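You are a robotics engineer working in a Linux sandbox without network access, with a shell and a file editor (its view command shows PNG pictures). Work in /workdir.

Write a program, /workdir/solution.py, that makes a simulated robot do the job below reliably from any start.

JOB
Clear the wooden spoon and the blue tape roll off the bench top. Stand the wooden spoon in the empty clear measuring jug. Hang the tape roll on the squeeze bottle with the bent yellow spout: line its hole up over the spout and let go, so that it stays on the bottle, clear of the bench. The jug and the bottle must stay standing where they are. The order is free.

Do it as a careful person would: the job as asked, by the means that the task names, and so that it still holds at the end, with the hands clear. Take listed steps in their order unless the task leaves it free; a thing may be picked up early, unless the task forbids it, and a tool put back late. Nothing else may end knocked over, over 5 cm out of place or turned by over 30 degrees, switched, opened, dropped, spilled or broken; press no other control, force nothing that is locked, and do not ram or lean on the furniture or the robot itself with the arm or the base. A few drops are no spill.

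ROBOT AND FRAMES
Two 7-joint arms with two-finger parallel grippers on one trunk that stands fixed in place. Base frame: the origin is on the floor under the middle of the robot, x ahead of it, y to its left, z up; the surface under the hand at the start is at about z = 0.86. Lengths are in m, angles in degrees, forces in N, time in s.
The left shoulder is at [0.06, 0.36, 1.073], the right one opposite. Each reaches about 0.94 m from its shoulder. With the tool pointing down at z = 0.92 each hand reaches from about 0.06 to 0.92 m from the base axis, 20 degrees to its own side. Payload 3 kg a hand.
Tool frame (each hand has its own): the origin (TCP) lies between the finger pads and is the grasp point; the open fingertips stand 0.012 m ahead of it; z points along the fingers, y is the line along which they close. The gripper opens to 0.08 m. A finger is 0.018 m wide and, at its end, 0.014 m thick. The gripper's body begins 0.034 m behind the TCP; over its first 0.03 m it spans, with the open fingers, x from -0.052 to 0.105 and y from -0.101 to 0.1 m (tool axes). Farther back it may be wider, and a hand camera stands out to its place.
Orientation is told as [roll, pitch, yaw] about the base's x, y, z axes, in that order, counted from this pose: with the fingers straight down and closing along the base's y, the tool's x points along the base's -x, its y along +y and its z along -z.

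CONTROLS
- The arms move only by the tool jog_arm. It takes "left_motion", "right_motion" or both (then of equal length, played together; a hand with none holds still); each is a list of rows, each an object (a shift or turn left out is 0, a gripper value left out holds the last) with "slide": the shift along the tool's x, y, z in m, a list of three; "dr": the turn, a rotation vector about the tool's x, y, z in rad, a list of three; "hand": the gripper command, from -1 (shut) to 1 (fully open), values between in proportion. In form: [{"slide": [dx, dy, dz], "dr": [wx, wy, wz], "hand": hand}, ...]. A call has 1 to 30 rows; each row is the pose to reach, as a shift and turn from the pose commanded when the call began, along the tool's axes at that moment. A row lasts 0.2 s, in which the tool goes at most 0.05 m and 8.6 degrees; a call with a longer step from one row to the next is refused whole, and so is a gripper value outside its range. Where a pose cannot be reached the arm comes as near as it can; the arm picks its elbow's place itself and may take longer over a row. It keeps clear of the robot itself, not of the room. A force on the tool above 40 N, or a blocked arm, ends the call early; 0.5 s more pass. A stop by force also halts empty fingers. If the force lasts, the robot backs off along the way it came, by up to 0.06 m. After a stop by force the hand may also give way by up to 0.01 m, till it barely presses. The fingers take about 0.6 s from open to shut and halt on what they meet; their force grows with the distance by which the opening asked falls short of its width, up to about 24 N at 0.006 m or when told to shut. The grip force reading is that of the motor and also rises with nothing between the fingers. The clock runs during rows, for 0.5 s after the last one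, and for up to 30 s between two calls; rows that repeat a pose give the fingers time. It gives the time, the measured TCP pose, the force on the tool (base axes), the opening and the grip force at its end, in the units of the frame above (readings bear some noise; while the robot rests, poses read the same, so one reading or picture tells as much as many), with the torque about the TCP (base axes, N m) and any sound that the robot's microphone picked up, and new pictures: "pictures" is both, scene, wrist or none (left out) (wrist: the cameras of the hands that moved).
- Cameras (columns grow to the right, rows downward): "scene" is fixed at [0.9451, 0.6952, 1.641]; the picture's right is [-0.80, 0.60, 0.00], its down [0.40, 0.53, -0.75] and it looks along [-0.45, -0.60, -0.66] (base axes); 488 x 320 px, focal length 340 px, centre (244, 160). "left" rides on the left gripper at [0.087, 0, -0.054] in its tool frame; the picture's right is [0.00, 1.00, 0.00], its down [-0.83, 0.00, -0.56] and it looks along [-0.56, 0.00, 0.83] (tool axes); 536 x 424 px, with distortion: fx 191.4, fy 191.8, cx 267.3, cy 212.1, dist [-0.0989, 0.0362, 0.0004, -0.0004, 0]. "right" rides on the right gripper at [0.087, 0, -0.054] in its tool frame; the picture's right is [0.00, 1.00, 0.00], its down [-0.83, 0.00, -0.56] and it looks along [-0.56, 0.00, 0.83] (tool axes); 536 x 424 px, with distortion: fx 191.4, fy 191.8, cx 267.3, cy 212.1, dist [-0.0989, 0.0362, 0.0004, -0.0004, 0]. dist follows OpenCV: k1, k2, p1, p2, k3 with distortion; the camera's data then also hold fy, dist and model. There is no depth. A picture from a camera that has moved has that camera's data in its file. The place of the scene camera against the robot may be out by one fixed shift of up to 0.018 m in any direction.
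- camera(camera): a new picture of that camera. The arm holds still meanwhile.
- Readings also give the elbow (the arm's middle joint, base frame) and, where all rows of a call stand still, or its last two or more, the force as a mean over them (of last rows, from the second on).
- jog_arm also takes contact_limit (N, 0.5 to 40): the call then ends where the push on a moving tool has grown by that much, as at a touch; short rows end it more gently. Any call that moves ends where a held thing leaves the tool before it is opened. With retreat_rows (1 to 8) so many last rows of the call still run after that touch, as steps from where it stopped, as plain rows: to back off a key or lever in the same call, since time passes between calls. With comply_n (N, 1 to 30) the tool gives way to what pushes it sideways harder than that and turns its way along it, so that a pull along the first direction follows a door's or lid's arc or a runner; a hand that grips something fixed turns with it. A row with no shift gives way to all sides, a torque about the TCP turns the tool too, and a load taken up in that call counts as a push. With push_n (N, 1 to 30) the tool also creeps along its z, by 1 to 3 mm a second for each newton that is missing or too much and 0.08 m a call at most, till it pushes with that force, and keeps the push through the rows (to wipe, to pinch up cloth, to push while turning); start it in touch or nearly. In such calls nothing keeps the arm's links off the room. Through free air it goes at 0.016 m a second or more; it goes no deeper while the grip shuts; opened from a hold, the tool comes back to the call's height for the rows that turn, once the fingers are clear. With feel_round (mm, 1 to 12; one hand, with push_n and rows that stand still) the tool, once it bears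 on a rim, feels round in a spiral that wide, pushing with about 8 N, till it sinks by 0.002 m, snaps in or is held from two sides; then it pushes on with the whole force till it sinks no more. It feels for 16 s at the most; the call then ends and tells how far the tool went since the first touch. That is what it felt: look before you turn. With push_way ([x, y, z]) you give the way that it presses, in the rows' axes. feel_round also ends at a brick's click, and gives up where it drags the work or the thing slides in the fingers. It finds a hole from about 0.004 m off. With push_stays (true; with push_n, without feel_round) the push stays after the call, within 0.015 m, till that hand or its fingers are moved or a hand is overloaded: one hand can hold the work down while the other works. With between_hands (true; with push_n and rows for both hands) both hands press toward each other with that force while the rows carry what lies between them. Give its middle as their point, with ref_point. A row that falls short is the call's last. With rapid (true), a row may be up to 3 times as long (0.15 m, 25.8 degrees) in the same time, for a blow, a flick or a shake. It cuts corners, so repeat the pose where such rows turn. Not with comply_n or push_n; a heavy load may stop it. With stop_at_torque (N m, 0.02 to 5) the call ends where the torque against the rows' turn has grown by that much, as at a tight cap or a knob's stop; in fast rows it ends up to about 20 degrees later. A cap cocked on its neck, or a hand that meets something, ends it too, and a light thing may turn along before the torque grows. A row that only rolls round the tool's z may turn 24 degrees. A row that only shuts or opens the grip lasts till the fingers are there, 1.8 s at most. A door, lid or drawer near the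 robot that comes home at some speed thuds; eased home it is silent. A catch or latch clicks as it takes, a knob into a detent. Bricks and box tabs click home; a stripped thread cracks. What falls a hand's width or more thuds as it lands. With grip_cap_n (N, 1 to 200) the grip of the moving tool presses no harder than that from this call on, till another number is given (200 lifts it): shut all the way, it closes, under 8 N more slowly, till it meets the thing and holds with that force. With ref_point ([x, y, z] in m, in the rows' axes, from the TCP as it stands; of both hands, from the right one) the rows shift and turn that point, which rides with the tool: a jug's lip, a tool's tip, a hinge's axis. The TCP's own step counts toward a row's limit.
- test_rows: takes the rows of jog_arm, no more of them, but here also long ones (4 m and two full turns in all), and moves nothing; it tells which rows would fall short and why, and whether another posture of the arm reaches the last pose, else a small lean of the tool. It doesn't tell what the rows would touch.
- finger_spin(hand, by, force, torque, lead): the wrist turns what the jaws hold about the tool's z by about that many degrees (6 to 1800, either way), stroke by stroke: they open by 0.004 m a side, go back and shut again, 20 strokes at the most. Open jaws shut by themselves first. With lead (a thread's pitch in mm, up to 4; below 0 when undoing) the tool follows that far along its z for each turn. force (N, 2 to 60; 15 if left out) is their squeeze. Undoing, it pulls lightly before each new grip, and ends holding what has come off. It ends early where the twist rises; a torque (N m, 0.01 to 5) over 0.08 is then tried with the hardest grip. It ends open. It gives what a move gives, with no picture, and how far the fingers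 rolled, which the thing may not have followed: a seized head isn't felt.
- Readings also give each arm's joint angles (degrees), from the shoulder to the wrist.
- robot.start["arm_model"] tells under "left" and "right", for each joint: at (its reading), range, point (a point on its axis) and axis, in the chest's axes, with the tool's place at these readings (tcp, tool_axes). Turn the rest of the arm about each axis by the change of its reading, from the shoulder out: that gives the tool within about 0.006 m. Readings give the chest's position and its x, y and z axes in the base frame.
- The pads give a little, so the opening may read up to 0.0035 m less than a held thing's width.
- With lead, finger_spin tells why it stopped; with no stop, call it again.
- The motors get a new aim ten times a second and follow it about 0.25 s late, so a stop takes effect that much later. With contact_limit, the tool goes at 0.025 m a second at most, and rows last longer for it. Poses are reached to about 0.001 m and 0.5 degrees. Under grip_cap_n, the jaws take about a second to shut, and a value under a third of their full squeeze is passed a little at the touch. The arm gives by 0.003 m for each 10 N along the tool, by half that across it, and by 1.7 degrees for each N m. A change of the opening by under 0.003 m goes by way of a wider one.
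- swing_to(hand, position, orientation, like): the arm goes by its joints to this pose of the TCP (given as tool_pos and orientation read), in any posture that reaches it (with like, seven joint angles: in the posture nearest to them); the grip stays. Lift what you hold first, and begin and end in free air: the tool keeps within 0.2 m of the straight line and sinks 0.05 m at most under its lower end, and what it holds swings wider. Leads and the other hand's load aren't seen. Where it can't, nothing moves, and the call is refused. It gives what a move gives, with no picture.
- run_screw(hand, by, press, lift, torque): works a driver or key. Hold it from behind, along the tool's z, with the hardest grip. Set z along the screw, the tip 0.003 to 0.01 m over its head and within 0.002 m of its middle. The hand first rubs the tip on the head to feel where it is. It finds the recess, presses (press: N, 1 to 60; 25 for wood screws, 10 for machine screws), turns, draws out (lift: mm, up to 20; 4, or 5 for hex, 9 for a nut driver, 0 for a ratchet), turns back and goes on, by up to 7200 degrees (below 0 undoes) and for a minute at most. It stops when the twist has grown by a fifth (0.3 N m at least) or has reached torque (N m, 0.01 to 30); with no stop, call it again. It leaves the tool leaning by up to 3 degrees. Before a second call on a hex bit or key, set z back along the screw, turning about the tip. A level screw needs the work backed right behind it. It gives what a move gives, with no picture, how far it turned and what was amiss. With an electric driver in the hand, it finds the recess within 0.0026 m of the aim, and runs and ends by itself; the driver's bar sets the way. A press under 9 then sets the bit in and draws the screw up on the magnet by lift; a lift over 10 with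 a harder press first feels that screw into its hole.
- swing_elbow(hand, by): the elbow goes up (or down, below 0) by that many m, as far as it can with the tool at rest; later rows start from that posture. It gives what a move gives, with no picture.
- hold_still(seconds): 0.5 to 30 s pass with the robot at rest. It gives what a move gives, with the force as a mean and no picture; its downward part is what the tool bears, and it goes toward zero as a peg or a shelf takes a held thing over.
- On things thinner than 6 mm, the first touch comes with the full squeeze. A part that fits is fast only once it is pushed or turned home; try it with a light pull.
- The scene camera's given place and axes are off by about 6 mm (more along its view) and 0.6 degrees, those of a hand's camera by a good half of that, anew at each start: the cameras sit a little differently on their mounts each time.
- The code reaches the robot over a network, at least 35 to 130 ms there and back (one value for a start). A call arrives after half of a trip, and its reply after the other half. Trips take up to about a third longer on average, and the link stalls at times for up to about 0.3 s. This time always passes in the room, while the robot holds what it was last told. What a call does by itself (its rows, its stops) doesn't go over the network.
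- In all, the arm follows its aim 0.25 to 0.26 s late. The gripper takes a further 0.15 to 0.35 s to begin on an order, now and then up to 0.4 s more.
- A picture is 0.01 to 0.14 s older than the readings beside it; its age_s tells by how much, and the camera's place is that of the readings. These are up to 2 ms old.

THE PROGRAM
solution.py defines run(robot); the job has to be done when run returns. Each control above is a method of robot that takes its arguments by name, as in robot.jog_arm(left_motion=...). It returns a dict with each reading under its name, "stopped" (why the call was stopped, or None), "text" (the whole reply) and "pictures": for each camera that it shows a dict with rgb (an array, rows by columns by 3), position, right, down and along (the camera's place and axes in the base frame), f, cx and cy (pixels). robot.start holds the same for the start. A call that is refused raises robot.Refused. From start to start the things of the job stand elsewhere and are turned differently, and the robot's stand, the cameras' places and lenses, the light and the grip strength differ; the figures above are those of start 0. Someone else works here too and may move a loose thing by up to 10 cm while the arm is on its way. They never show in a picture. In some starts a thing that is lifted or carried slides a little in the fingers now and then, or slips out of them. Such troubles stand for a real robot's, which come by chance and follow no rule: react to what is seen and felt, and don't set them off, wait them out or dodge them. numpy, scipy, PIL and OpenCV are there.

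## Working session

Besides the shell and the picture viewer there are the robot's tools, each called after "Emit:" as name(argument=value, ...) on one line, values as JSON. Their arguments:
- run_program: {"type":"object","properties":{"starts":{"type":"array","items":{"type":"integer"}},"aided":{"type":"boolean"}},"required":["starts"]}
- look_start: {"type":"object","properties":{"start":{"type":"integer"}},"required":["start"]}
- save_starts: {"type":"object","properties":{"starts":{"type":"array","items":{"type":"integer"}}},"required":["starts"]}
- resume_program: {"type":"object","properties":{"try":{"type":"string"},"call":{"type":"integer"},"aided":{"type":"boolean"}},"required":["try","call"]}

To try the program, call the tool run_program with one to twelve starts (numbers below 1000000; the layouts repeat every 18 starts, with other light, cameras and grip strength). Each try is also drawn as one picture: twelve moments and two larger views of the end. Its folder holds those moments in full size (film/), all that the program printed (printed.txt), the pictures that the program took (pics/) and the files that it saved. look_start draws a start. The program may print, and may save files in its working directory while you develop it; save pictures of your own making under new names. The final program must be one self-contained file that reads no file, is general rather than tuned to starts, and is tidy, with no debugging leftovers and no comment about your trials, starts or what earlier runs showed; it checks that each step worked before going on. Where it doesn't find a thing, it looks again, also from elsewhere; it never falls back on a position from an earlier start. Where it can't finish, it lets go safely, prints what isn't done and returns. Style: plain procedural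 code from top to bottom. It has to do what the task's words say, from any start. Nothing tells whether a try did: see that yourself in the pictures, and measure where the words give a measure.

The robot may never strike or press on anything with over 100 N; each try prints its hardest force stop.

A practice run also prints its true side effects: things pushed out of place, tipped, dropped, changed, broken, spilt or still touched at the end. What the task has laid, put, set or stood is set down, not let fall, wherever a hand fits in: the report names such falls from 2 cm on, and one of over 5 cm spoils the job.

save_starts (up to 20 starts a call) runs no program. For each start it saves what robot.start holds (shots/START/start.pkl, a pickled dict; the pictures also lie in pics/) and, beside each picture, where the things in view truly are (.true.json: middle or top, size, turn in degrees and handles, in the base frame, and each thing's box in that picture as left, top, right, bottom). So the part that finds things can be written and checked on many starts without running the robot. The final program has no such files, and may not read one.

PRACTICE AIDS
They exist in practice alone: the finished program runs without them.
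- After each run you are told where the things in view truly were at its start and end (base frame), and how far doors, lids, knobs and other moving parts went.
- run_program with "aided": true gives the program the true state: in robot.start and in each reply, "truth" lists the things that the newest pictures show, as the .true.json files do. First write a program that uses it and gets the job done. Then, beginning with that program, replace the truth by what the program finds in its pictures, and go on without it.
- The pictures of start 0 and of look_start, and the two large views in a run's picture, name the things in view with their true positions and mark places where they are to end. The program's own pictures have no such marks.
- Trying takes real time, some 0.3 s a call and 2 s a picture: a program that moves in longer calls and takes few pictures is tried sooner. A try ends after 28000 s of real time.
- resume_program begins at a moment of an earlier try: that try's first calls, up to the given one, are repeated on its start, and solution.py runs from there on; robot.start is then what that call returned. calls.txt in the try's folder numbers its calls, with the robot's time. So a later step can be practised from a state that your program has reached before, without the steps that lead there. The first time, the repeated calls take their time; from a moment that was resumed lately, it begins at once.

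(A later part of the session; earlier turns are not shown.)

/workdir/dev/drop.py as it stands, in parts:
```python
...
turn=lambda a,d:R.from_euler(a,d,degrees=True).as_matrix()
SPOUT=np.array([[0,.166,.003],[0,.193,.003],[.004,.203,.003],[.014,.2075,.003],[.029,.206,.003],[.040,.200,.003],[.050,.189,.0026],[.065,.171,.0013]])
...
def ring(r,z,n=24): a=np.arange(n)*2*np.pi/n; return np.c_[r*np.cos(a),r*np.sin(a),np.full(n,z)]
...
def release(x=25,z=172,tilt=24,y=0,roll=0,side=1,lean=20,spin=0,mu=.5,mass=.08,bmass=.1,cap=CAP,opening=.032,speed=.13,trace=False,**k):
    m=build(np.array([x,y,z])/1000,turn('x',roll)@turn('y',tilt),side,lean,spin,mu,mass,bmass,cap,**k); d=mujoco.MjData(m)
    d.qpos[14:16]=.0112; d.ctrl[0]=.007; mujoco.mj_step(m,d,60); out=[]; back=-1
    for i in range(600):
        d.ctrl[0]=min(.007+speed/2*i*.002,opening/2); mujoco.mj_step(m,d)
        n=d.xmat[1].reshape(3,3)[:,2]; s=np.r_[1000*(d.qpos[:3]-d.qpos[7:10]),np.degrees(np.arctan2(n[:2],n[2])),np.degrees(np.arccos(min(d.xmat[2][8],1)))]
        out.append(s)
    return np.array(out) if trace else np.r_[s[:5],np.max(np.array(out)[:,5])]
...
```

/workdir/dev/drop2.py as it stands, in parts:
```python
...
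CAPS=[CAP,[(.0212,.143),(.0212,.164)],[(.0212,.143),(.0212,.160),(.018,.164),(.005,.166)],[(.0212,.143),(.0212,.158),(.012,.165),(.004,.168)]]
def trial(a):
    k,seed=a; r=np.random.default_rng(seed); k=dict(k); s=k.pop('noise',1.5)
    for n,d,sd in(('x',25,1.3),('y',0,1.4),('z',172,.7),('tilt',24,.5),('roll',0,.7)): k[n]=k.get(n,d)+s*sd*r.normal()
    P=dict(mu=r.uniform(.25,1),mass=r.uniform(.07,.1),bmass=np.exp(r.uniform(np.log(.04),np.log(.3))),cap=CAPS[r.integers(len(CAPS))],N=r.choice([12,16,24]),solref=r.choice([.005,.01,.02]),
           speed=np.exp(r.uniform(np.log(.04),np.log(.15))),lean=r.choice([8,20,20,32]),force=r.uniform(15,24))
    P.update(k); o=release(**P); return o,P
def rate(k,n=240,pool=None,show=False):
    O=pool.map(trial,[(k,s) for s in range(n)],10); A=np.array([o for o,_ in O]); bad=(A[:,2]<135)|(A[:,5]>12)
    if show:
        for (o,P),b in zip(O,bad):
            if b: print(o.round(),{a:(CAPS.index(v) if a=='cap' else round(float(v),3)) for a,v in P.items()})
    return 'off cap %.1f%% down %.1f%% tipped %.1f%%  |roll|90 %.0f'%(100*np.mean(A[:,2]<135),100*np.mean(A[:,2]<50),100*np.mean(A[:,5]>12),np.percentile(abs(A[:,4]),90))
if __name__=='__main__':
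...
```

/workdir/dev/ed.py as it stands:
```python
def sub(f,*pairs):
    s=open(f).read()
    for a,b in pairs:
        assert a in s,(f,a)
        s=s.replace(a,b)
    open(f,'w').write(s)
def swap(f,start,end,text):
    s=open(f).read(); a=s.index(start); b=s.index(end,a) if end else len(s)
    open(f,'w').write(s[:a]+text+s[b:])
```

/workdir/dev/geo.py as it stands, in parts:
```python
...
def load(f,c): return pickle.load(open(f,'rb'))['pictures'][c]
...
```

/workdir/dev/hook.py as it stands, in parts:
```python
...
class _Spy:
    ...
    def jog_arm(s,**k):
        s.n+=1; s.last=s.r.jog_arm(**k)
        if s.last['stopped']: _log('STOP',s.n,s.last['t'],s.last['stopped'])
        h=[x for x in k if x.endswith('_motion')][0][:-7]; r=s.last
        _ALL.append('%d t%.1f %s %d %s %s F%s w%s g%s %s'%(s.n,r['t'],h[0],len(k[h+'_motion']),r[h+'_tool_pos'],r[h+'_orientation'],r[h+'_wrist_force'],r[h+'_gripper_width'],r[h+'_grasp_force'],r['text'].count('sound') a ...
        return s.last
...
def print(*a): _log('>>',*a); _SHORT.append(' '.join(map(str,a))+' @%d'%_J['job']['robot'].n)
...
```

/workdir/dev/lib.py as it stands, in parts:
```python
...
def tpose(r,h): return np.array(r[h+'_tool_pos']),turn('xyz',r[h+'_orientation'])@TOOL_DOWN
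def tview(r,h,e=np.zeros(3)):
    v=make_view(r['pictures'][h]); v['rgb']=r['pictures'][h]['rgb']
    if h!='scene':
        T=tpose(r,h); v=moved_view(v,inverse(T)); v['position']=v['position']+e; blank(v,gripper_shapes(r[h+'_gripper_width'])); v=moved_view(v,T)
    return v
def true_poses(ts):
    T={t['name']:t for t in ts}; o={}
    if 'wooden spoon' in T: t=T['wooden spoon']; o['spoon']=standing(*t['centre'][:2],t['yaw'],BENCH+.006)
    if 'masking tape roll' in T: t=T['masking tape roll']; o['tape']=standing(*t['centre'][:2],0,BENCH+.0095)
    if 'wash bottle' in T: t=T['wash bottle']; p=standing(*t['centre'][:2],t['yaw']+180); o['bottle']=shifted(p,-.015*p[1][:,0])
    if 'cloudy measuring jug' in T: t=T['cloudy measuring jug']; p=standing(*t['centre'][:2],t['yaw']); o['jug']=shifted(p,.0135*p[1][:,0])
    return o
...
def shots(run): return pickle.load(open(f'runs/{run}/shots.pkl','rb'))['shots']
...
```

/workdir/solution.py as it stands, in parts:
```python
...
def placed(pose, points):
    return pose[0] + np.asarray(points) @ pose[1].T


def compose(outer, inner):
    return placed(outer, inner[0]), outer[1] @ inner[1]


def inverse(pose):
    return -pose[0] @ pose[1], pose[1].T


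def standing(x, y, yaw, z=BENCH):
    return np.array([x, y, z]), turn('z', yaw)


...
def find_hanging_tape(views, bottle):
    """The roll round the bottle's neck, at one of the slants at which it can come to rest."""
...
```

```bash
cd /workdir; OMP_NUM_THREADS=1 python3 dev/drop2.py -v x=25 x=28,tilt=16 x=25,spin=-20 | sed "s/[{}',:]//g; s/  */ /g" | cut -c1-175; cat > /tmp/tr.py <<'EOF'
import sys; sys.path.insert(0,'dev')
from drop2 import *
np.set_printoptions(precision=0,suppress=True,linewidth=200)
c=0
for s in range(240):
    o,P=trial(({},s))
    if o[2]<135: T=release(trace=True,**P); i=np.argmax(T[:,2]<168); print(s); print(T[i-10:i+130:10,:5].T); c+=1
    if c==3: break
EOF
OMP_NUM_THREADS=1 python3 /tmp/tr.py
```

```text
[ 0. 1. 10. -0. -0. 1.] mu 0.266 mass 0.096 bmass 0.224 cap 3 N 12.0 solref 0.005 speed 0.051 lean 32.0 force 21.261 x 23.84 y 1.325 z 173.091 tilt 24.773 roll 1.909
[ 1. -1. 10. -0. -0. 1.] mu 0.28 mass 0.072 bmass 0.057 cap 3 N 24.0 solref 0.01 speed 0.087 lean 20.0 force 23.854 x 24.229 y 0.554 z 172.637 tilt 23.271 roll 0.806
[ 1. 4. 109. 7. 22. 1.] mu 0.427 mass 0.088 bmass 0.082 cap 3 N 16.0 solref 0.02 speed 0.042 lean 20.0 force 20.341 x 23.343 y 0.676 z 173.878 tilt 24.66 roll 0.39
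[ 0. 6. 110. 8. 22. 3.] mu 0.594 mass 0.076 bmass 0.04 cap 0 N 24.0 solref 0.005 speed 0.041 lean 8.0 force 18.1 x 24.838 y -2.125 z 172.952 tilt 23.666 roll 1.474
[-1. -1. 10. -0. -0. 1.] mu 0.328 mass 0.079 bmass 0.152 cap 2 N 24.0 solref 0.02 speed 0.076 lean 20.0 force 21.66 x 27.152 y -2.688 z 172.681 tilt 23.1 roll 1.125
[ 2. 0. 103. 15. 5. 2.] mu 0.396 mass 0.075 bmass 0.11 cap 2 N 16.0 solref 0.02 speed 0.147 lean 32.0 force 19.683 x 26.625 y 2.347 z 172.001 tilt 23.051 roll 0.788
[ -1. 4. 110. -11. 17. 2.] mu 0.629 mass 0.093 bmass 0.047 cap 2 N 24.0 solref 0.005 speed 0.042 lean 32.0 force 20.721 x 21.499 y -0.988 z 172.023 tilt 24.78 roll -1.069
[-2. -0. 10. -0. -0. 2.] mu 0.315 mass 0.093 bmass 0.064 cap 0 N 24.0 solref 0.02 speed 0.044 lean 32.0 force 16.128 x 23.299 y -3.183 z 171.72 tilt 23.296 roll 0.478
[ 2. 5. 109. 9. 24. 0.] mu 0.609 mass 0.07 bmass 0.247 cap 0 N 16.0 solref 0.02 speed 0.042 lean 20.0 force 23.547 x 21.13 y -2.381 z 170.813 tilt 24.952 roll -1.737
x=25 off cap 3.8% down 1.7% tipped 0.0% |roll|90 23
[ 0. -0. 10. 0. -0. 1.] mu 0.266 mass 0.096 bmass 0.224 cap 3 N 12.0 solref 0.005 speed 0.051 lean 32.0 force 21.261 x 26.84 tilt 16.773 y 1.325 z 173.091 roll 1.909
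[ 0. -0. 10. -0. -0. 1.] mu 0.328 mass 0.079 bmass 0.152 cap 2 N 24.0 solref 0.02 speed 0.076 lean 20.0 force 21.66 x 30.152 tilt 15.1 y -2.688 z 172.681 roll 1.125
[ 0. 1. 10. -0. -0. 2.] mu 0.396 mass 0.075 bmass 0.11 cap 2 N 16.0 solref 0.02 speed 0.147 lean 32.0 force 19.683 x 29.625 tilt 15.051 y 2.347 z 172.001 roll 0.788
[ 0. 1. 10. -0. -0. 1.] mu 0.33 mass 0.095 bmass 0.226 cap 3 N 16.0 solref 0.02 speed 0.113 lean 32.0 force 23.572 x 29.348 tilt 16.384 y -0.193 z 173.45 roll -0.215
x=28tilt=16 off cap 1.7% down 1.7% tipped 0.0% |roll|90 15
[-2. -1. 10. -0. -0. 2.] mu 0.28 mass 0.072 bmass 0.057 cap 3 N 24.0 solref 0.01 speed 0.087 lean 20.0 force 23.854 x 24.229 spin -20.0 y 0.554 z 172.637 tilt 23.271 roll 0.80
[ 1. 4. 110. 5. 22. 1.] mu 0.427 mass 0.088 bmass 0.082 cap 3 N 16.0 solref 0.02 speed 0.042 lean 20.0 force 20.341 x 23.343 spin -20.0 y 0.676 z 173.878 tilt 24.66 roll 0.39
[ 3. 1. 106. 19. 5. 2.] mu 0.396 mass 0.075 bmass 0.11 cap 2 N 16.0 solref 0.02 speed 0.147 lean 32.0 force 19.683 x 26.625 spin -20.0 y 2.347 z 172.001 tilt 23.051 roll 0.788
[ 5. 4. 114. 20. 20. 1.] mu 0.629 mass 0.093 bmass 0.047 cap 2 N 24.0 solref 0.005 speed 0.042 lean 32.0 force 20.721 x 21.499 spin -20.0 y -0.988 z 172.023 tilt 24.78 roll -1
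[-0. 1. 10. -0. -0. 3.] mu 0.315 mass 0.093 bmass 0.064 cap 0 N 24.0 solref 0.02 speed 0.044 lean 32.0 force 16.128 x 23.299 spin -20.0 y -3.183 z 171.72 tilt 23.296 roll 0.47
x=25spin=-20 off cap 2.1% down 0.8% tipped 0.0% |roll|90 13
16
[[ 26.  25.  24.  23.  20.  17.  14.  13.  13.  14.  12.  11.  10.   9.]
 [  3.   4.   5.   4.   3.   1.   0.   2.   4.   5.   7.   7.   6.   7.]
 [171. 168. 162. 156. 148. 141. 142. 142. 141. 141. 140. 141. 140. 138.]
 [ 24.  25.  26.  31.  40.  46.  44.  41.  38.  35.  34.  31.  28.  23.]
 [ -3.  -6. -11. -12. -11.  -5.   7.  15.  21.  24.  27.  29.  30.  29.]]
31
[[ 25.  25.  25.  23.  20.  17.  15.  14.  13.  14.  13.  13.  12.  12.]
 [  1.   1.   1.   1.   1.   0.   0.   1.   1.   1.   1.   1.   1.   1.]
 [172. 168. 160. 152. 144. 139. 140. 140. 140. 139. 139. 139. 139. 138.]
 [ 23.  23.  22.  27.  39.  49.  46.  44.  42.  41.  41.  40.  40.  39.]
 [ -1.  -3.  -4.  -4.  -4.  -3.  -1.   1.   3.   6.   7.   8.   8.   7.]]
56
[[ 24.  23.  22.  20.  18.  16.  15.  13.  11.  10.   9.   9.   8.   7.]
 [  2.   2.   3.   4.   5.   6.   5.   2.   0.   1.   2.   3.   4.   5.]
 [171. 168. 163. 158. 155. 150. 146. 141. 136. 135. 136. 136. 135. 134.]
 [ 23.  24.  24.  24.  28.  33.  34.  35.  36.  35.  32.  29.  25.  21.]
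 [ -3.  -6. -11. -17. -22. -25. -20. -12.  -1.   9.  16.  20.  23.  24.]]
```

```bash
cd /workdir; cat > dev/drop3.py <<'EOF'
import sys; sys.path.insert(0,'dev')
from drop2 import *
import itertools
SP=np.array([np.interp(np.arange(0,7.01,.05),range(8),c) for c in SPOUT.T]).T; PTS=np.vstack([np.c_[SP[:,0],0*SP[:,0],SP[:,1]],ring(.0212,.164,48),ring(.0212,.143,48),ring(.01,.166,24)]); RAD=np.r_[SP[:,2],np.zeros(120)]
def boxd(P,lo,hi): q=np.maximum(np.array(lo)-P,P-np.array(hi)); return np.linalg.norm(np.maximum(q,0),axis=1)+np.minimum(q.max(1),0)
def clear(x=25,z=172,tilt=24,y=0,roll=0,spin=0,lean=20,**k):
    c=np.array([x,y,z])/1000; M=turn('x',roll)@turn('y',tilt); L=(PTS-c)@M
    a=(boxd(np.c_[np.hypot(L[:,0],L[:,1]),L[:,2]],(.038,-.0095),(.0597,.0095))-RAD)
    Mg=M@turn('z',spin); T=Mg@turn('y',-lean)@np.diag([-1,1,-1.]); L=(PTS-c-Mg@[0,.0485,.008])@T
    b=(boxd(L,(-.021,-.1,-.1),(.021,.1,-.034))-RAD).min()
    return 1000*a[:60].min(),1000*a[60:141].min(),1000*a[141:].min(),1000*b
if __name__=='__main__':
    pool=mp.Pool(2)
    for a in sys.argv[2:]:
        k=eval('dict(%s)'%a); print('%-40s'%a,'stem %.1f tip %.1f cap %.1f body %.1f'%clear(**k),rate({**k,'noise':2},int(sys.argv[1]),pool),flush=True)
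EOF
A=""; for s in 0 -20 -40; do for p in x=25,tilt=24,z=172 x=27,tilt=16,z=172 x=29,tilt=10,z=173 x=31,tilt=4,z=176 x=32,tilt=0,z=177; do A="$A $p,spin=$s"; done; done; time OMP_NUM_THREADS=1 python3 dev/drop3.py 500 $A
```

```text
x=25,tilt=24,z=172,spin=0                stem 3.6 tip 4.6 cap 11.8 body 3.9 off cap 3.6% down 1.8% tipped 0.0%  |roll|90 27
x=27,tilt=16,z=172,spin=0                stem 3.9 tip -0.1 cap 7.6 body 2.2 off cap 4.6% down 2.6% tipped 0.0%  |roll|90 19
x=29,tilt=10,z=173,spin=0                stem 3.8 tip 0.9 cap 4.2 body 1.9 off cap 3.2% down 2.2% tipped 0.0%  |roll|90 19
x=31,tilt=4,z=176,spin=0                 stem 3.3 tip 2.4 cap 3.1 body 3.6 off cap 3.2% down 2.4% tipped 0.0%  |roll|90 19
x=32,tilt=0,z=177,spin=0                 stem 3.0 tip 3.7 cap 1.5 body 3.7 off cap 3.4% down 3.0% tipped 0.0%  |roll|90 18
x=25,tilt=24,z=172,spin=-20              stem 3.6 tip 4.6 cap 11.8 body 4.4 off cap 3.2% down 2.0% tipped 0.0%  |roll|90 18
x=27,tilt=16,z=172,spin=-20              stem 3.9 tip -0.1 cap 7.6 body 2.7 off cap 4.2% down 2.8% tipped 0.0%  |roll|90 14
x=29,tilt=10,z=173,spin=-20              stem 3.8 tip 0.9 cap 4.2 body 2.4 off cap 3.6% down 1.8% tipped 0.0%  |roll|90 14
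x=31,tilt=4,z=176,spin=-20               stem 3.3 tip 2.4 cap 3.1 body 3.9 off cap 3.4% down 2.2% tipped 0.0%  |roll|90 14
x=32,tilt=0,z=177,spin=-20               stem 3.0 tip 3.7 cap 1.5 body 4.1 off cap 3.6% down 2.8% tipped 0.2%  |roll|90 15
x=25,tilt=24,z=172,spin=-40              stem 3.6 tip 4.6 cap 11.8 body 5.1 off cap 3.4% down 1.6% tipped 0.2%  |roll|90 18
x=27,tilt=16,z=172,spin=-40              stem 3.9 tip -0.1 cap 7.6 body 4.0 off cap 5.4% down 3.0% tipped 0.0%  |roll|90 15
x=29,tilt=10,z=173,spin=-40              stem 3.8 tip 0.9 cap 4.2 body 3.6 off cap 3.6% down 2.4% tipped 0.0%  |roll|90 14
x=31,tilt=4,z=176,spin=-40               stem 3.3 tip 2.4 cap 3.1 body 5.1 off cap 3.2% down 2.0% tipped 0.0%  |roll|90 15
x=32,tilt=0,z=177,spin=-40               stem 3.0 tip 3.7 cap 1.5 body 5.1 off cap 3.4% down 2.8% tipped 0.0%  |roll|90 17
real	2m58.737s
user	5m44.379s
sys	0m2.274s
```

```bash
cd /workdir; cat > dev/x_rel3.py <<'EOF'


def run(robot):
    import pickle
    b=standing(.5776,.1858,-100); S=[]
    def rep(r):
        S.append(r); t=[t for t in r['truth'] if 'tape' in t['name']]
        print(r.get('t'),r['pictures']['left'].get('age_s'),t and ((1000*placed(inverse(b),t[0]['centre'])).round(),t[0].get('tilt')))
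    r=robot.jog_arm(left_motion=[{'hand':.032/.04-1,'slide':[0,0,-.0002]}],pictures='wrist'); rep(r); print(r['left_gripper_width'])
    for k in range(9): rep(robot.camera(camera='left'))
EOF
cat src/[a-z]_*.py dev/x_rel3.py > solution.py
cat > dev/t50.py <<'EOF'
from lib import *
B={i:true_poses(list(truth0(i).values())).get('bottle') for i in range(18)}
def one(r):
    S=pickle.load(open(r+'/shots.pkl','rb'))['shots']; st=int(r.split('start')[1]); b=B[st%18]
    H=[d for d in S if d['held'] and d['held']['name']=='tape']
    if not H or b is None: return
    d=H[-1]; g=placed(inverse(b),tpose(d,d['held']['hand'])[0]); s=np.sign(g[1])
    V=[tview(x,list(x['pictures'])[0],x['cam'][list(x['pictures'])[0]]) for x in S[-4:]]
    p,sc=find_hanging_tape(V,b); p=compose(inverse(b),p); n=p[1][:,2]*np.sign(p[1][2,2]); a=np.degrees(np.arctan2(n[:2],n[2]))
    return [st,s,1000*g[0],1000*p[0][0],1000*p[0][1]*s,1000*p[0][2],a[0],a[1]*s,sc,d[d['held']['hand']+'_grasp_force']]
import multiprocessing as mp
A=np.array([x for x in mp.Pool(2).map(one,sorted(sum([glob.glob(f'runs/{k}_*') for k in sys.argv[1:]],[]))) if x]); A=A[A[:,8]>.5]
print(len(A),'x y z tilt roll mean',A[:,3:8].mean(0).round(1),'sd',A[:,3:8].std(0).round(1)); print('roll*side',np.sort(A[:,7]).round().astype(int)); print('y*side',np.sort(A[:,4]).round().astype(int))
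print(A[np.argsort(-abs(A[:,7]))[:6]].round(1))
EOF
OMP_NUM_THREADS=1 python3 dev/t50.py 039 042 043 045
```

```text
38 x y z tilt roll mean [ 16.2   0.2 144.2  45.9   0.7] sd [1.3 2.2 1.2 1.3 8.9]
roll*side [-14 -14 -11 -11 -10  -9  -9  -9  -9  -8  -8  -7  -4  -3  -3   0   0   0   1   1   2   4   4   4   5   5   5   6   6   6   7   8  12  12  13  14  14  26]
y*side [-3 -3 -2 -2 -2 -2 -2 -2 -2 -1 -1 -1 -1  0  0  0  0  0  0  0  0  0  0  0  1  1  1  1  1  1  2  2  3  3  3  3  5  8]
[[3041.     1.    25.4   13.3    7.7  142.8   42.1   25.6    0.8   26.2]
 [3044.     1.    26.9   16.5   -3.4  144.9   45.2  -14.4    0.7   33.8]
 [3032.     1.    46.9   16.     4.9  143.6   45.6   14.     0.8   25. ]
 [3034.     1.    25.8   15.9    3.4  145.7   46.5   13.9    0.7   25.2]
 [3046.    -1.    31.7   15.    -1.9  143.6   44.5  -13.5    0.9   40.3]
 [3013.     1.    25.3   16.     3.   143.7   45.5   12.7    0.5   32.9]]
```

Emit:
resume_program(try="045_start3042", call=76, aided=true)

```text
start 3042: the program ran to its end; ended at 183 s after 10 calls; force stops 0; side effects: none; picture: runs/048_start3042/film.png
truly, at the start (base frame, m): wooden spoon middle [0.586, -0.191, 0.868], turned 11.0 degrees; cloudy jug top [0.621, -0.419, 0.864], turned -107.0 degrees; masking tape roll middle [0.638, 0.416, 0.869], turned -83.0 degrees; wash bottle middle [0.575, 0.171, 0.965], turned 80.0 degrees
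truly, at the end (base frame, m): wooden spoon middle [0.596, -0.371, 0.982], turned -64.0 degrees; cloudy jug top [0.621, -0.419, 0.864], turned -107.0 degrees; masking tape roll middle [0.577, 0.169, 1.004], turned 172.0 degrees; wash bottle middle [0.575, 0.171, 0.965], turned 80.0 degrees; upright clamp handle middle [0.907, 0.069, 1.062], slid to 0.0 (shut 0.0, open -0.043); upright clamp screw middle [0.918, 0.068, 0.986], turned to 7.3 degrees (shut 0.0, open 3700.0); upright clamp middle [0.879, 0.068, 0.872], turned -89.0 degrees; upright clamp pad middle [0.918, 0.068, 0.882], slid to 0.0001 (shut -0.058, open 0.042); middle clamp middle [0.856, -0.047, 0.816], turned 52.0 degrees; transparent beaker middle [1.019, 0.307, 0.946], turned 157.0 degrees
truly, parts that move: upright clamp handle slides from 0 (shut) to -43 (open) mm: 0 at the start, 0 to 0 on the way, 0 at the end; upright clamp screw turns from 0 (shut) to 3700 (open) degrees: 7.3 at the start, 7.3 to 7.3 on the way, 7.3 at the end; upright clamp pad slides from -58 (shut) to 42 (open) mm: 0.1 at the start, 0.1 to 0.1 on the way, 0.1 at the end
181.9 0.033 (array([ 17.,   2., 144.]), 46)
0.0318
None 0.023 (array([ 17.,   2., 144.]), 46)
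None 0.05 (array([ 17.,   2., 144.]), 46)
None 0.03 (array([ 17.,   2., 144.]), 46)
None 0.023 (array([ 17.,   2., 144.]), 46)
None 0.027 (array([ 17.,   2., 144.]), 46)
None 0.02 (array([ 17.,   2., 144.]), 46)
None 0.033 (array([ 17.,   2., 144.]), 46)
None 0.047 (array([ 17.,   2., 144.]), 46)
None 0.027 (array([ 17.,   2., 144.]), 46)
```

```bash
cd /workdir; python3 - <<'EOF'
exec(open('dev/ed.py').read())
sub('dev/drop2.py',("cap=CAPS[r.integers(len(CAPS))]","cap=CAPS[r.integers(2)]"),("mu=r.uniform(.25,1)","mu=r.uniform(.35,1)"),("np.log(.04),np.log(.15)","np.log(.025),np.log(.13)"),("[.005,.01,.02]","[.005,.01,.015]"),
 ("""|roll|90 %.0f'%""","""roll mean %.0f sd %.0f 99%% %.0f'%"""),("np.percentile(abs(A[:,4]),90))","A[~bad,4].mean(),A[~bad,4].std(),np.percentile(abs(A[~bad,4]),99))"))
sub('dev/drop3.py',("rate({**k,'noise':2}","rate({'noise':1.5,**k}"))
EOF
A="x=25,noise=1,speed=.13 x=25,noise=1,speed=.06 x=25,noise=1,speed=.03"; for s in 0 -20 -40; do for p in x=25,tilt=24,z=172 x=29,tilt=10,z=173 x=32,tilt=0,z=177; do A="$A $p,spin=$s"; done; done; A="$A x=25,spin=-30 x=25,spin=-55 x=25,spin=-20,z=169 x=25,spin=-20,roll=4 x=25,spin=-20,roll=-4 x=25,spin=-20,y=2 x=25,spin=-20,y=-2 x=27,spin=-20 x=26,tilt=20,z=171,spin=-20 x=26,tilt=20,z=171,spin=-30"; time OMP_NUM_THREADS=1 python3 dev/drop3.py 600 $A | sed 's/  */ /g; s/tipped 0.0% //'
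```

```text
x=25,noise=1,speed=.13 stem 3.6 tip 4.6 cap 11.8 body 3.9 off cap 0.0% down 0.0% roll mean 2 sd 7 99% 18
x=25,noise=1,speed=.06 stem 3.6 tip 4.6 cap 11.8 body 3.9 off cap 0.2% down 0.0% roll mean 8 sd 10 99% 34
x=25,noise=1,speed=.03 stem 3.6 tip 4.6 cap 11.8 body 3.9 off cap 8.3% down 3.0% roll mean 27 sd 12 99% 46
x=25,tilt=24,z=172,spin=0 stem 3.6 tip 4.6 cap 11.8 body 3.9 off cap 4.3% down 1.2% roll mean 11 sd 15 99% 44
x=29,tilt=10,z=173,spin=0 stem 3.8 tip 0.9 cap 4.2 body 1.9 off cap 0.2% down 0.2% roll mean 4 sd 10 99% 28
x=32,tilt=0,z=177,spin=0 stem 3.0 tip 3.7 cap 1.5 body 3.7 off cap 0.2% down 0.0% roll mean 5 sd 9 99% 29
x=25,tilt=24,z=172,spin=-20 stem 3.6 tip 4.6 cap 11.8 body 4.4 off cap 1.2% down 0.2% roll mean 1 sd 12 99% 39
x=29,tilt=10,z=173,spin=-20 stem 3.8 tip 0.9 cap 4.2 body 2.4 off cap 0.0% down 0.0% roll mean -1 sd 8 99% 24
x=32,tilt=0,z=177,spin=-20 stem 3.0 tip 3.7 cap 1.5 body 4.1 off cap 0.0% down 0.0% roll mean 0 sd 8 99% 25
x=25,tilt=24,z=172,spin=-40 stem 3.6 tip 4.6 cap 11.8 body 5.1 off cap 0.8% down 0.0% roll mean -4 sd 8 99% 24
x=29,tilt=10,z=173,spin=-40 stem 3.8 tip 0.9 cap 4.2 body 3.6 off cap 0.0% down 0.0% roll mean -2 sd 8 99% 25
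x=32,tilt=0,z=177,spin=-40 stem 3.0 tip 3.7 cap 1.5 body 5.1 off cap 0.0% down 0.0% roll mean -1 sd 9 99% 28
x=25,spin=-30 stem 3.6 tip 4.6 cap 11.8 body 4.8 off cap 0.7% down 0.0% roll mean -2 sd 10 99% 27
x=25,spin=-55 stem 3.6 tip 4.6 cap 11.8 body 5.8 off cap 0.7% down 0.2% roll mean -6 sd 8 99% 29
x=25,spin=-20,z=169 stem 2.9 tip 7.6 cap 9.0 body 1.4 off cap 0.5% down 0.2% roll mean -0 sd 9 99% 33
x=25,spin=-20,roll=4 stem 3.6 tip 4.7 cap 10.2 body 4.2 off cap 1.5% down 0.3% roll mean 3 sd 14 99% 43
x=25,spin=-20,roll=-4 stem 3.6 tip 4.7 cap 10.2 body 4.8 off cap 1.0% down 0.2% roll mean 0 sd 9 99% 30
x=25,spin=-20,y=2 stem 3.5 tip 4.6 cap 10.9 body 4.6 off cap 1.2% down 0.5% roll mean 5 sd 11 99% 38
x=25,spin=-20,y=-2 stem 3.5 tip 4.6 cap 10.9 body 4.1 off cap 1.3% down 0.2% roll mean -2 sd 11 99% 34
x=27,spin=-20 stem 1.7 tip 4.5 cap 11.7 body 4.6 off cap 2.0% down 0.2% roll mean -2 sd 11 99% 33
x=26,tilt=20,z=171,spin=-20 stem 3.5 tip 2.8 cap 8.8 body 2.5 off cap 0.0% down 0.0% roll mean -1 sd 8 99% 23
x=26,tilt=20,z=171,spin=-30 stem 3.5 tip 2.8 cap 8.8 body 3.1 off cap 0.0% down 0.0% roll mean -3 sd 9 99% 24
real	5m5.811s
user	9m51.153s
sys	0m3.588s
```

```bash
cd /workdir && ls && wc -l src/*.py && cat src/a_head.py
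```

```text
dev
final_v1.py
pics
runs
shots
solution.py
src
src_bak_a
src_bak_b
src_bak_c
src_bak_d
src_bak_e
start0
  152 src/a_head.py
  366 src/b_vision.py
  269 src/c_arm.py
  133 src/d_move.py
  417 src/e_job.py
 1337 total
"""Stand the wooden spoon in the measuring jug and hang the tape roll on the squeeze bottle.

The wrist cameras survey the bench, and models of the four things are fitted to the pictures.
For each thing a hand and a grip are chosen that suit both the picking and the placing. Every
step is checked; after a setback the hand backs out and the job goes on from what is then seen.

Lengths are in metres and angles in degrees. A pose is a pair (position, rotation matrix).
"""
import itertools

import cv2
import numpy as np
from scipy import ndimage, optimize
from scipy.spatial.distance import cdist
from scipy.spatial.transform import Rotation, Slerp

BENCH = 0.86
UP = np.array([0.0, 0.0, 1.0])
TOOL_DOWN = np.diag([-1.0, 1.0, -1.0])
CAMERA = np.array([0.087, 0.0, -0.054])
HANDS = {'left': 1, 'right': -1}
WORK_AREA = (0.30, 1.05, -0.75, 0.75)
PARKED = np.array([0.35, 0.62, 1.27])
# Places for each hand's camera, as (x, distances to its own side); the second set is a reserve.
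LOOKOUTS, LOOKOUT_HEIGHT = [(0.58, (0.1, 0.44)), (0.5, (0.27, 0.6))], 1.28
CLUTTER_CELL, CLUTTER_HEIGHT = 0.006, 0.2
# Points beside or behind a camera are drawn this many pixels from the middle of its picture.
FAR_OFF = 4000

ELBOW_UP = np.array([0.0, 25.0, 0.0, 95.0, 0.0, 60.0, 0.0])
JOINT_MARGIN, STRAIGHTEST_ELBOW, MOST_FOLDED_WRIST = 6, 36, 140
# Balls that cover the forearm: distance back from the wrist, distance to the side, radius.
FOREARM = np.array([[0.0, 0.0, 0.06], [0.0, 0.075, 0.06], [0.06, 0.09, 0.036], [0.12, 0.085, 0.036],
                    [0.18, 0.05, 0.05], [0.22, 0.0, 0.06], [0.3, 0.0, 0.06]])

# Spoon: x runs from its middle to the tip of the bowl.
SPOON_HALF = 0.1495
# Jug: the origin is under the middle of its rim, x points to the pouring lip.
RIM_RADIUS, RIM_HEIGHT = 0.0545, 0.109
# Tape roll: the origin is its middle, z is its axis.
TAPE_OUTER, TAPE_CORE, TAPE_HALF, TAPE_WALL = 0.0595, 0.0408, 0.0095, 0.0478
# Bottle: the origin is under its axis, x points along the spout; rows are (x, z, radius).
SPOUT = np.array([[0.0, 0.166, 0.003], [0.0, 0.193, 0.003], [0.004, 0.203, 0.003],
                  [0.014, 0.2075, 0.003], [0.029, 0.206, 0.003], [0.040, 0.200, 0.003],
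                  [0.050, 0.189, 0.0026], [0.065, 0.171, 0.0013]])

# Ways for the roll onto the bottle: first its front edge dips under the tip of the spout, then
# its back comes down over the cap. Each has a cost and rows of (tilt, mm along, mm above the bench).
# Steep ways leave more room round the spout, flat ones ask less of the arm's reach.
THREADINGS = [
    (0, [(20, 50, 265), (50, 66, 230), (58, 64, 202), (62, 48, 192), (62, 30, 192),
         (48, 20, 188), (36, 20, 182), (28, 22, 176), (24, 25, 172)]),
    (1.5, [(20, 50, 265), (38, 60, 230), (42, 60, 206), (50, 52, 196), (50, 40, 192),
           (50, 28, 188), (44, 20, 186), (32, 22, 178), (24, 25, 172)]),
    (5, [(20, 50, 265), (34, 56, 224), (38, 54, 206), (40, 42, 194), (40, 30, 186),
         (36, 22, 182), (32, 22, 178), (28, 22, 176), (24, 25, 172)])]

# Each thing's way home is gone in stages, with a look before each: (first pose, end, how far short
# of its aim a touch may stop it). The roll's last stage only corrects for a last slide in the fingers.
STAGES = {'spoon': [(0, 2, 0.005), (2, 3, 0.005), (3, 4, 0.02)],
          'tape': [(0, 2, 0.005), (2, 4, 0.005), (4, 7, 0.005), (7, 9, 0.005), (8, 9, 0.005)]}
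HOMES = {'spoon': 'jug', 'tape': 'bottle'}
ATTEMPTS = 12
# The costs of laying a thing down to take it anew and of first sliding the spoon along the bench.
REGRIP_COST, SLIDING_COST = 14, 5
# The crowding above which the arm feels its way.
TIGHT = 1.5

# Least scores at which a thing counts as seen, and as seen so well that no search is needed.
SURE = {'spoon': 0.25, 'tape': 0.35, 'bottle': 0.22, 'jug': 0.13}
CLEAR = {'spoon': 0.45, 'tape': 0.6, 'bottle': 0.35, 'jug': 0.25}
# Least share of a thing that must show past the hand for its place to be checked.
LEAST_SHOWN = {'spoon': 0.2, 'tape': 0.2, 'bottle': 0.65, 'jug': 0.55}
# Openings of the gripper.
OPEN_TO_PICK = {'spoon': 0.04, 'tape': 0.05}
OPEN_TO_LEAVE = {'spoon': 0.04, 'tape': 0.032}
LEAST_WIDTH = {'spoon': 0.006, 'tape': 0.012}


# ---------------------------------------------------------------- geometry

def turn(axis, degrees):
    return Rotation.from_euler(axis, degrees, degrees=True).as_matrix()


def turn_by(vector):
    return Rotation.from_rotvec(vector).as_matrix()


def rotation_vector(matrix):
    return Rotation.from_matrix(matrix).as_rotvec()


def heading(vector):
    return np.degrees(np.arctan2(vector[1], vector[0]))


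def placed(pose, points):
    return pose[0] + np.asarray(points) @ pose[1].T


def compose(outer, inner):
    return placed(outer, inner[0]), outer[1] @ inner[1]


def inverse(pose):
    return -pose[0] @ pose[1], pose[1].T


def standing(x, y, yaw, z=BENCH):
    return np.array([x, y, z]), turn('z', yaw)


def shifted(pose, shift):
    return pose[0] + shift, pose[1]


def apart(first, second):
    """Distance and angle between two poses."""
    return (np.linalg.norm(first[0] - second[0]),
            np.degrees(np.linalg.norm(rotation_vector(first[1].T @ second[1]))))


def stacked(poses):
    return np.array([pose[0] for pose in poses]), np.array([pose[1] for pose in poses])


def around(pose, reach):
    return pose[0][0] - reach, pose[0][0] + reach, pose[0][1] - reach, pose[0][1] + reach


def circle(radius, z, count=32, x=0.0):
    angle = np.linspace(0, 2 * np.pi, count, endpoint=False)
    return np.stack([x + radius * np.cos(angle), radius * np.sin(angle), np.full(count, z)], 1)


def ball(centre, radius):
    ways = np.array([w for w in itertools.product((-1, 0, 1), repeat=3) if any(w)], float)
    return np.asarray(centre) + radius * ways / np.linalg.norm(ways, axis=1, keepdims=True)


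def spoon_in_jug(toward, lean, tip):
    """The spoon in the jug's frame, bowl down, its handle leaning toward a heading."""
    spin = turn('z', toward + 180) @ turn('y', 90 - lean)
    return turn('z', toward) @ tip - SPOON_HALF * spin[:, 0], spin


def tape_on_bottle(tilt, x, z, spin=0):
    """The roll in the bottle's frame, front edge down by tilt; x and z are in mm."""
    return np.array([x, 0, z]) / 1000, turn('y', tilt) @ turn('z', spin)
```

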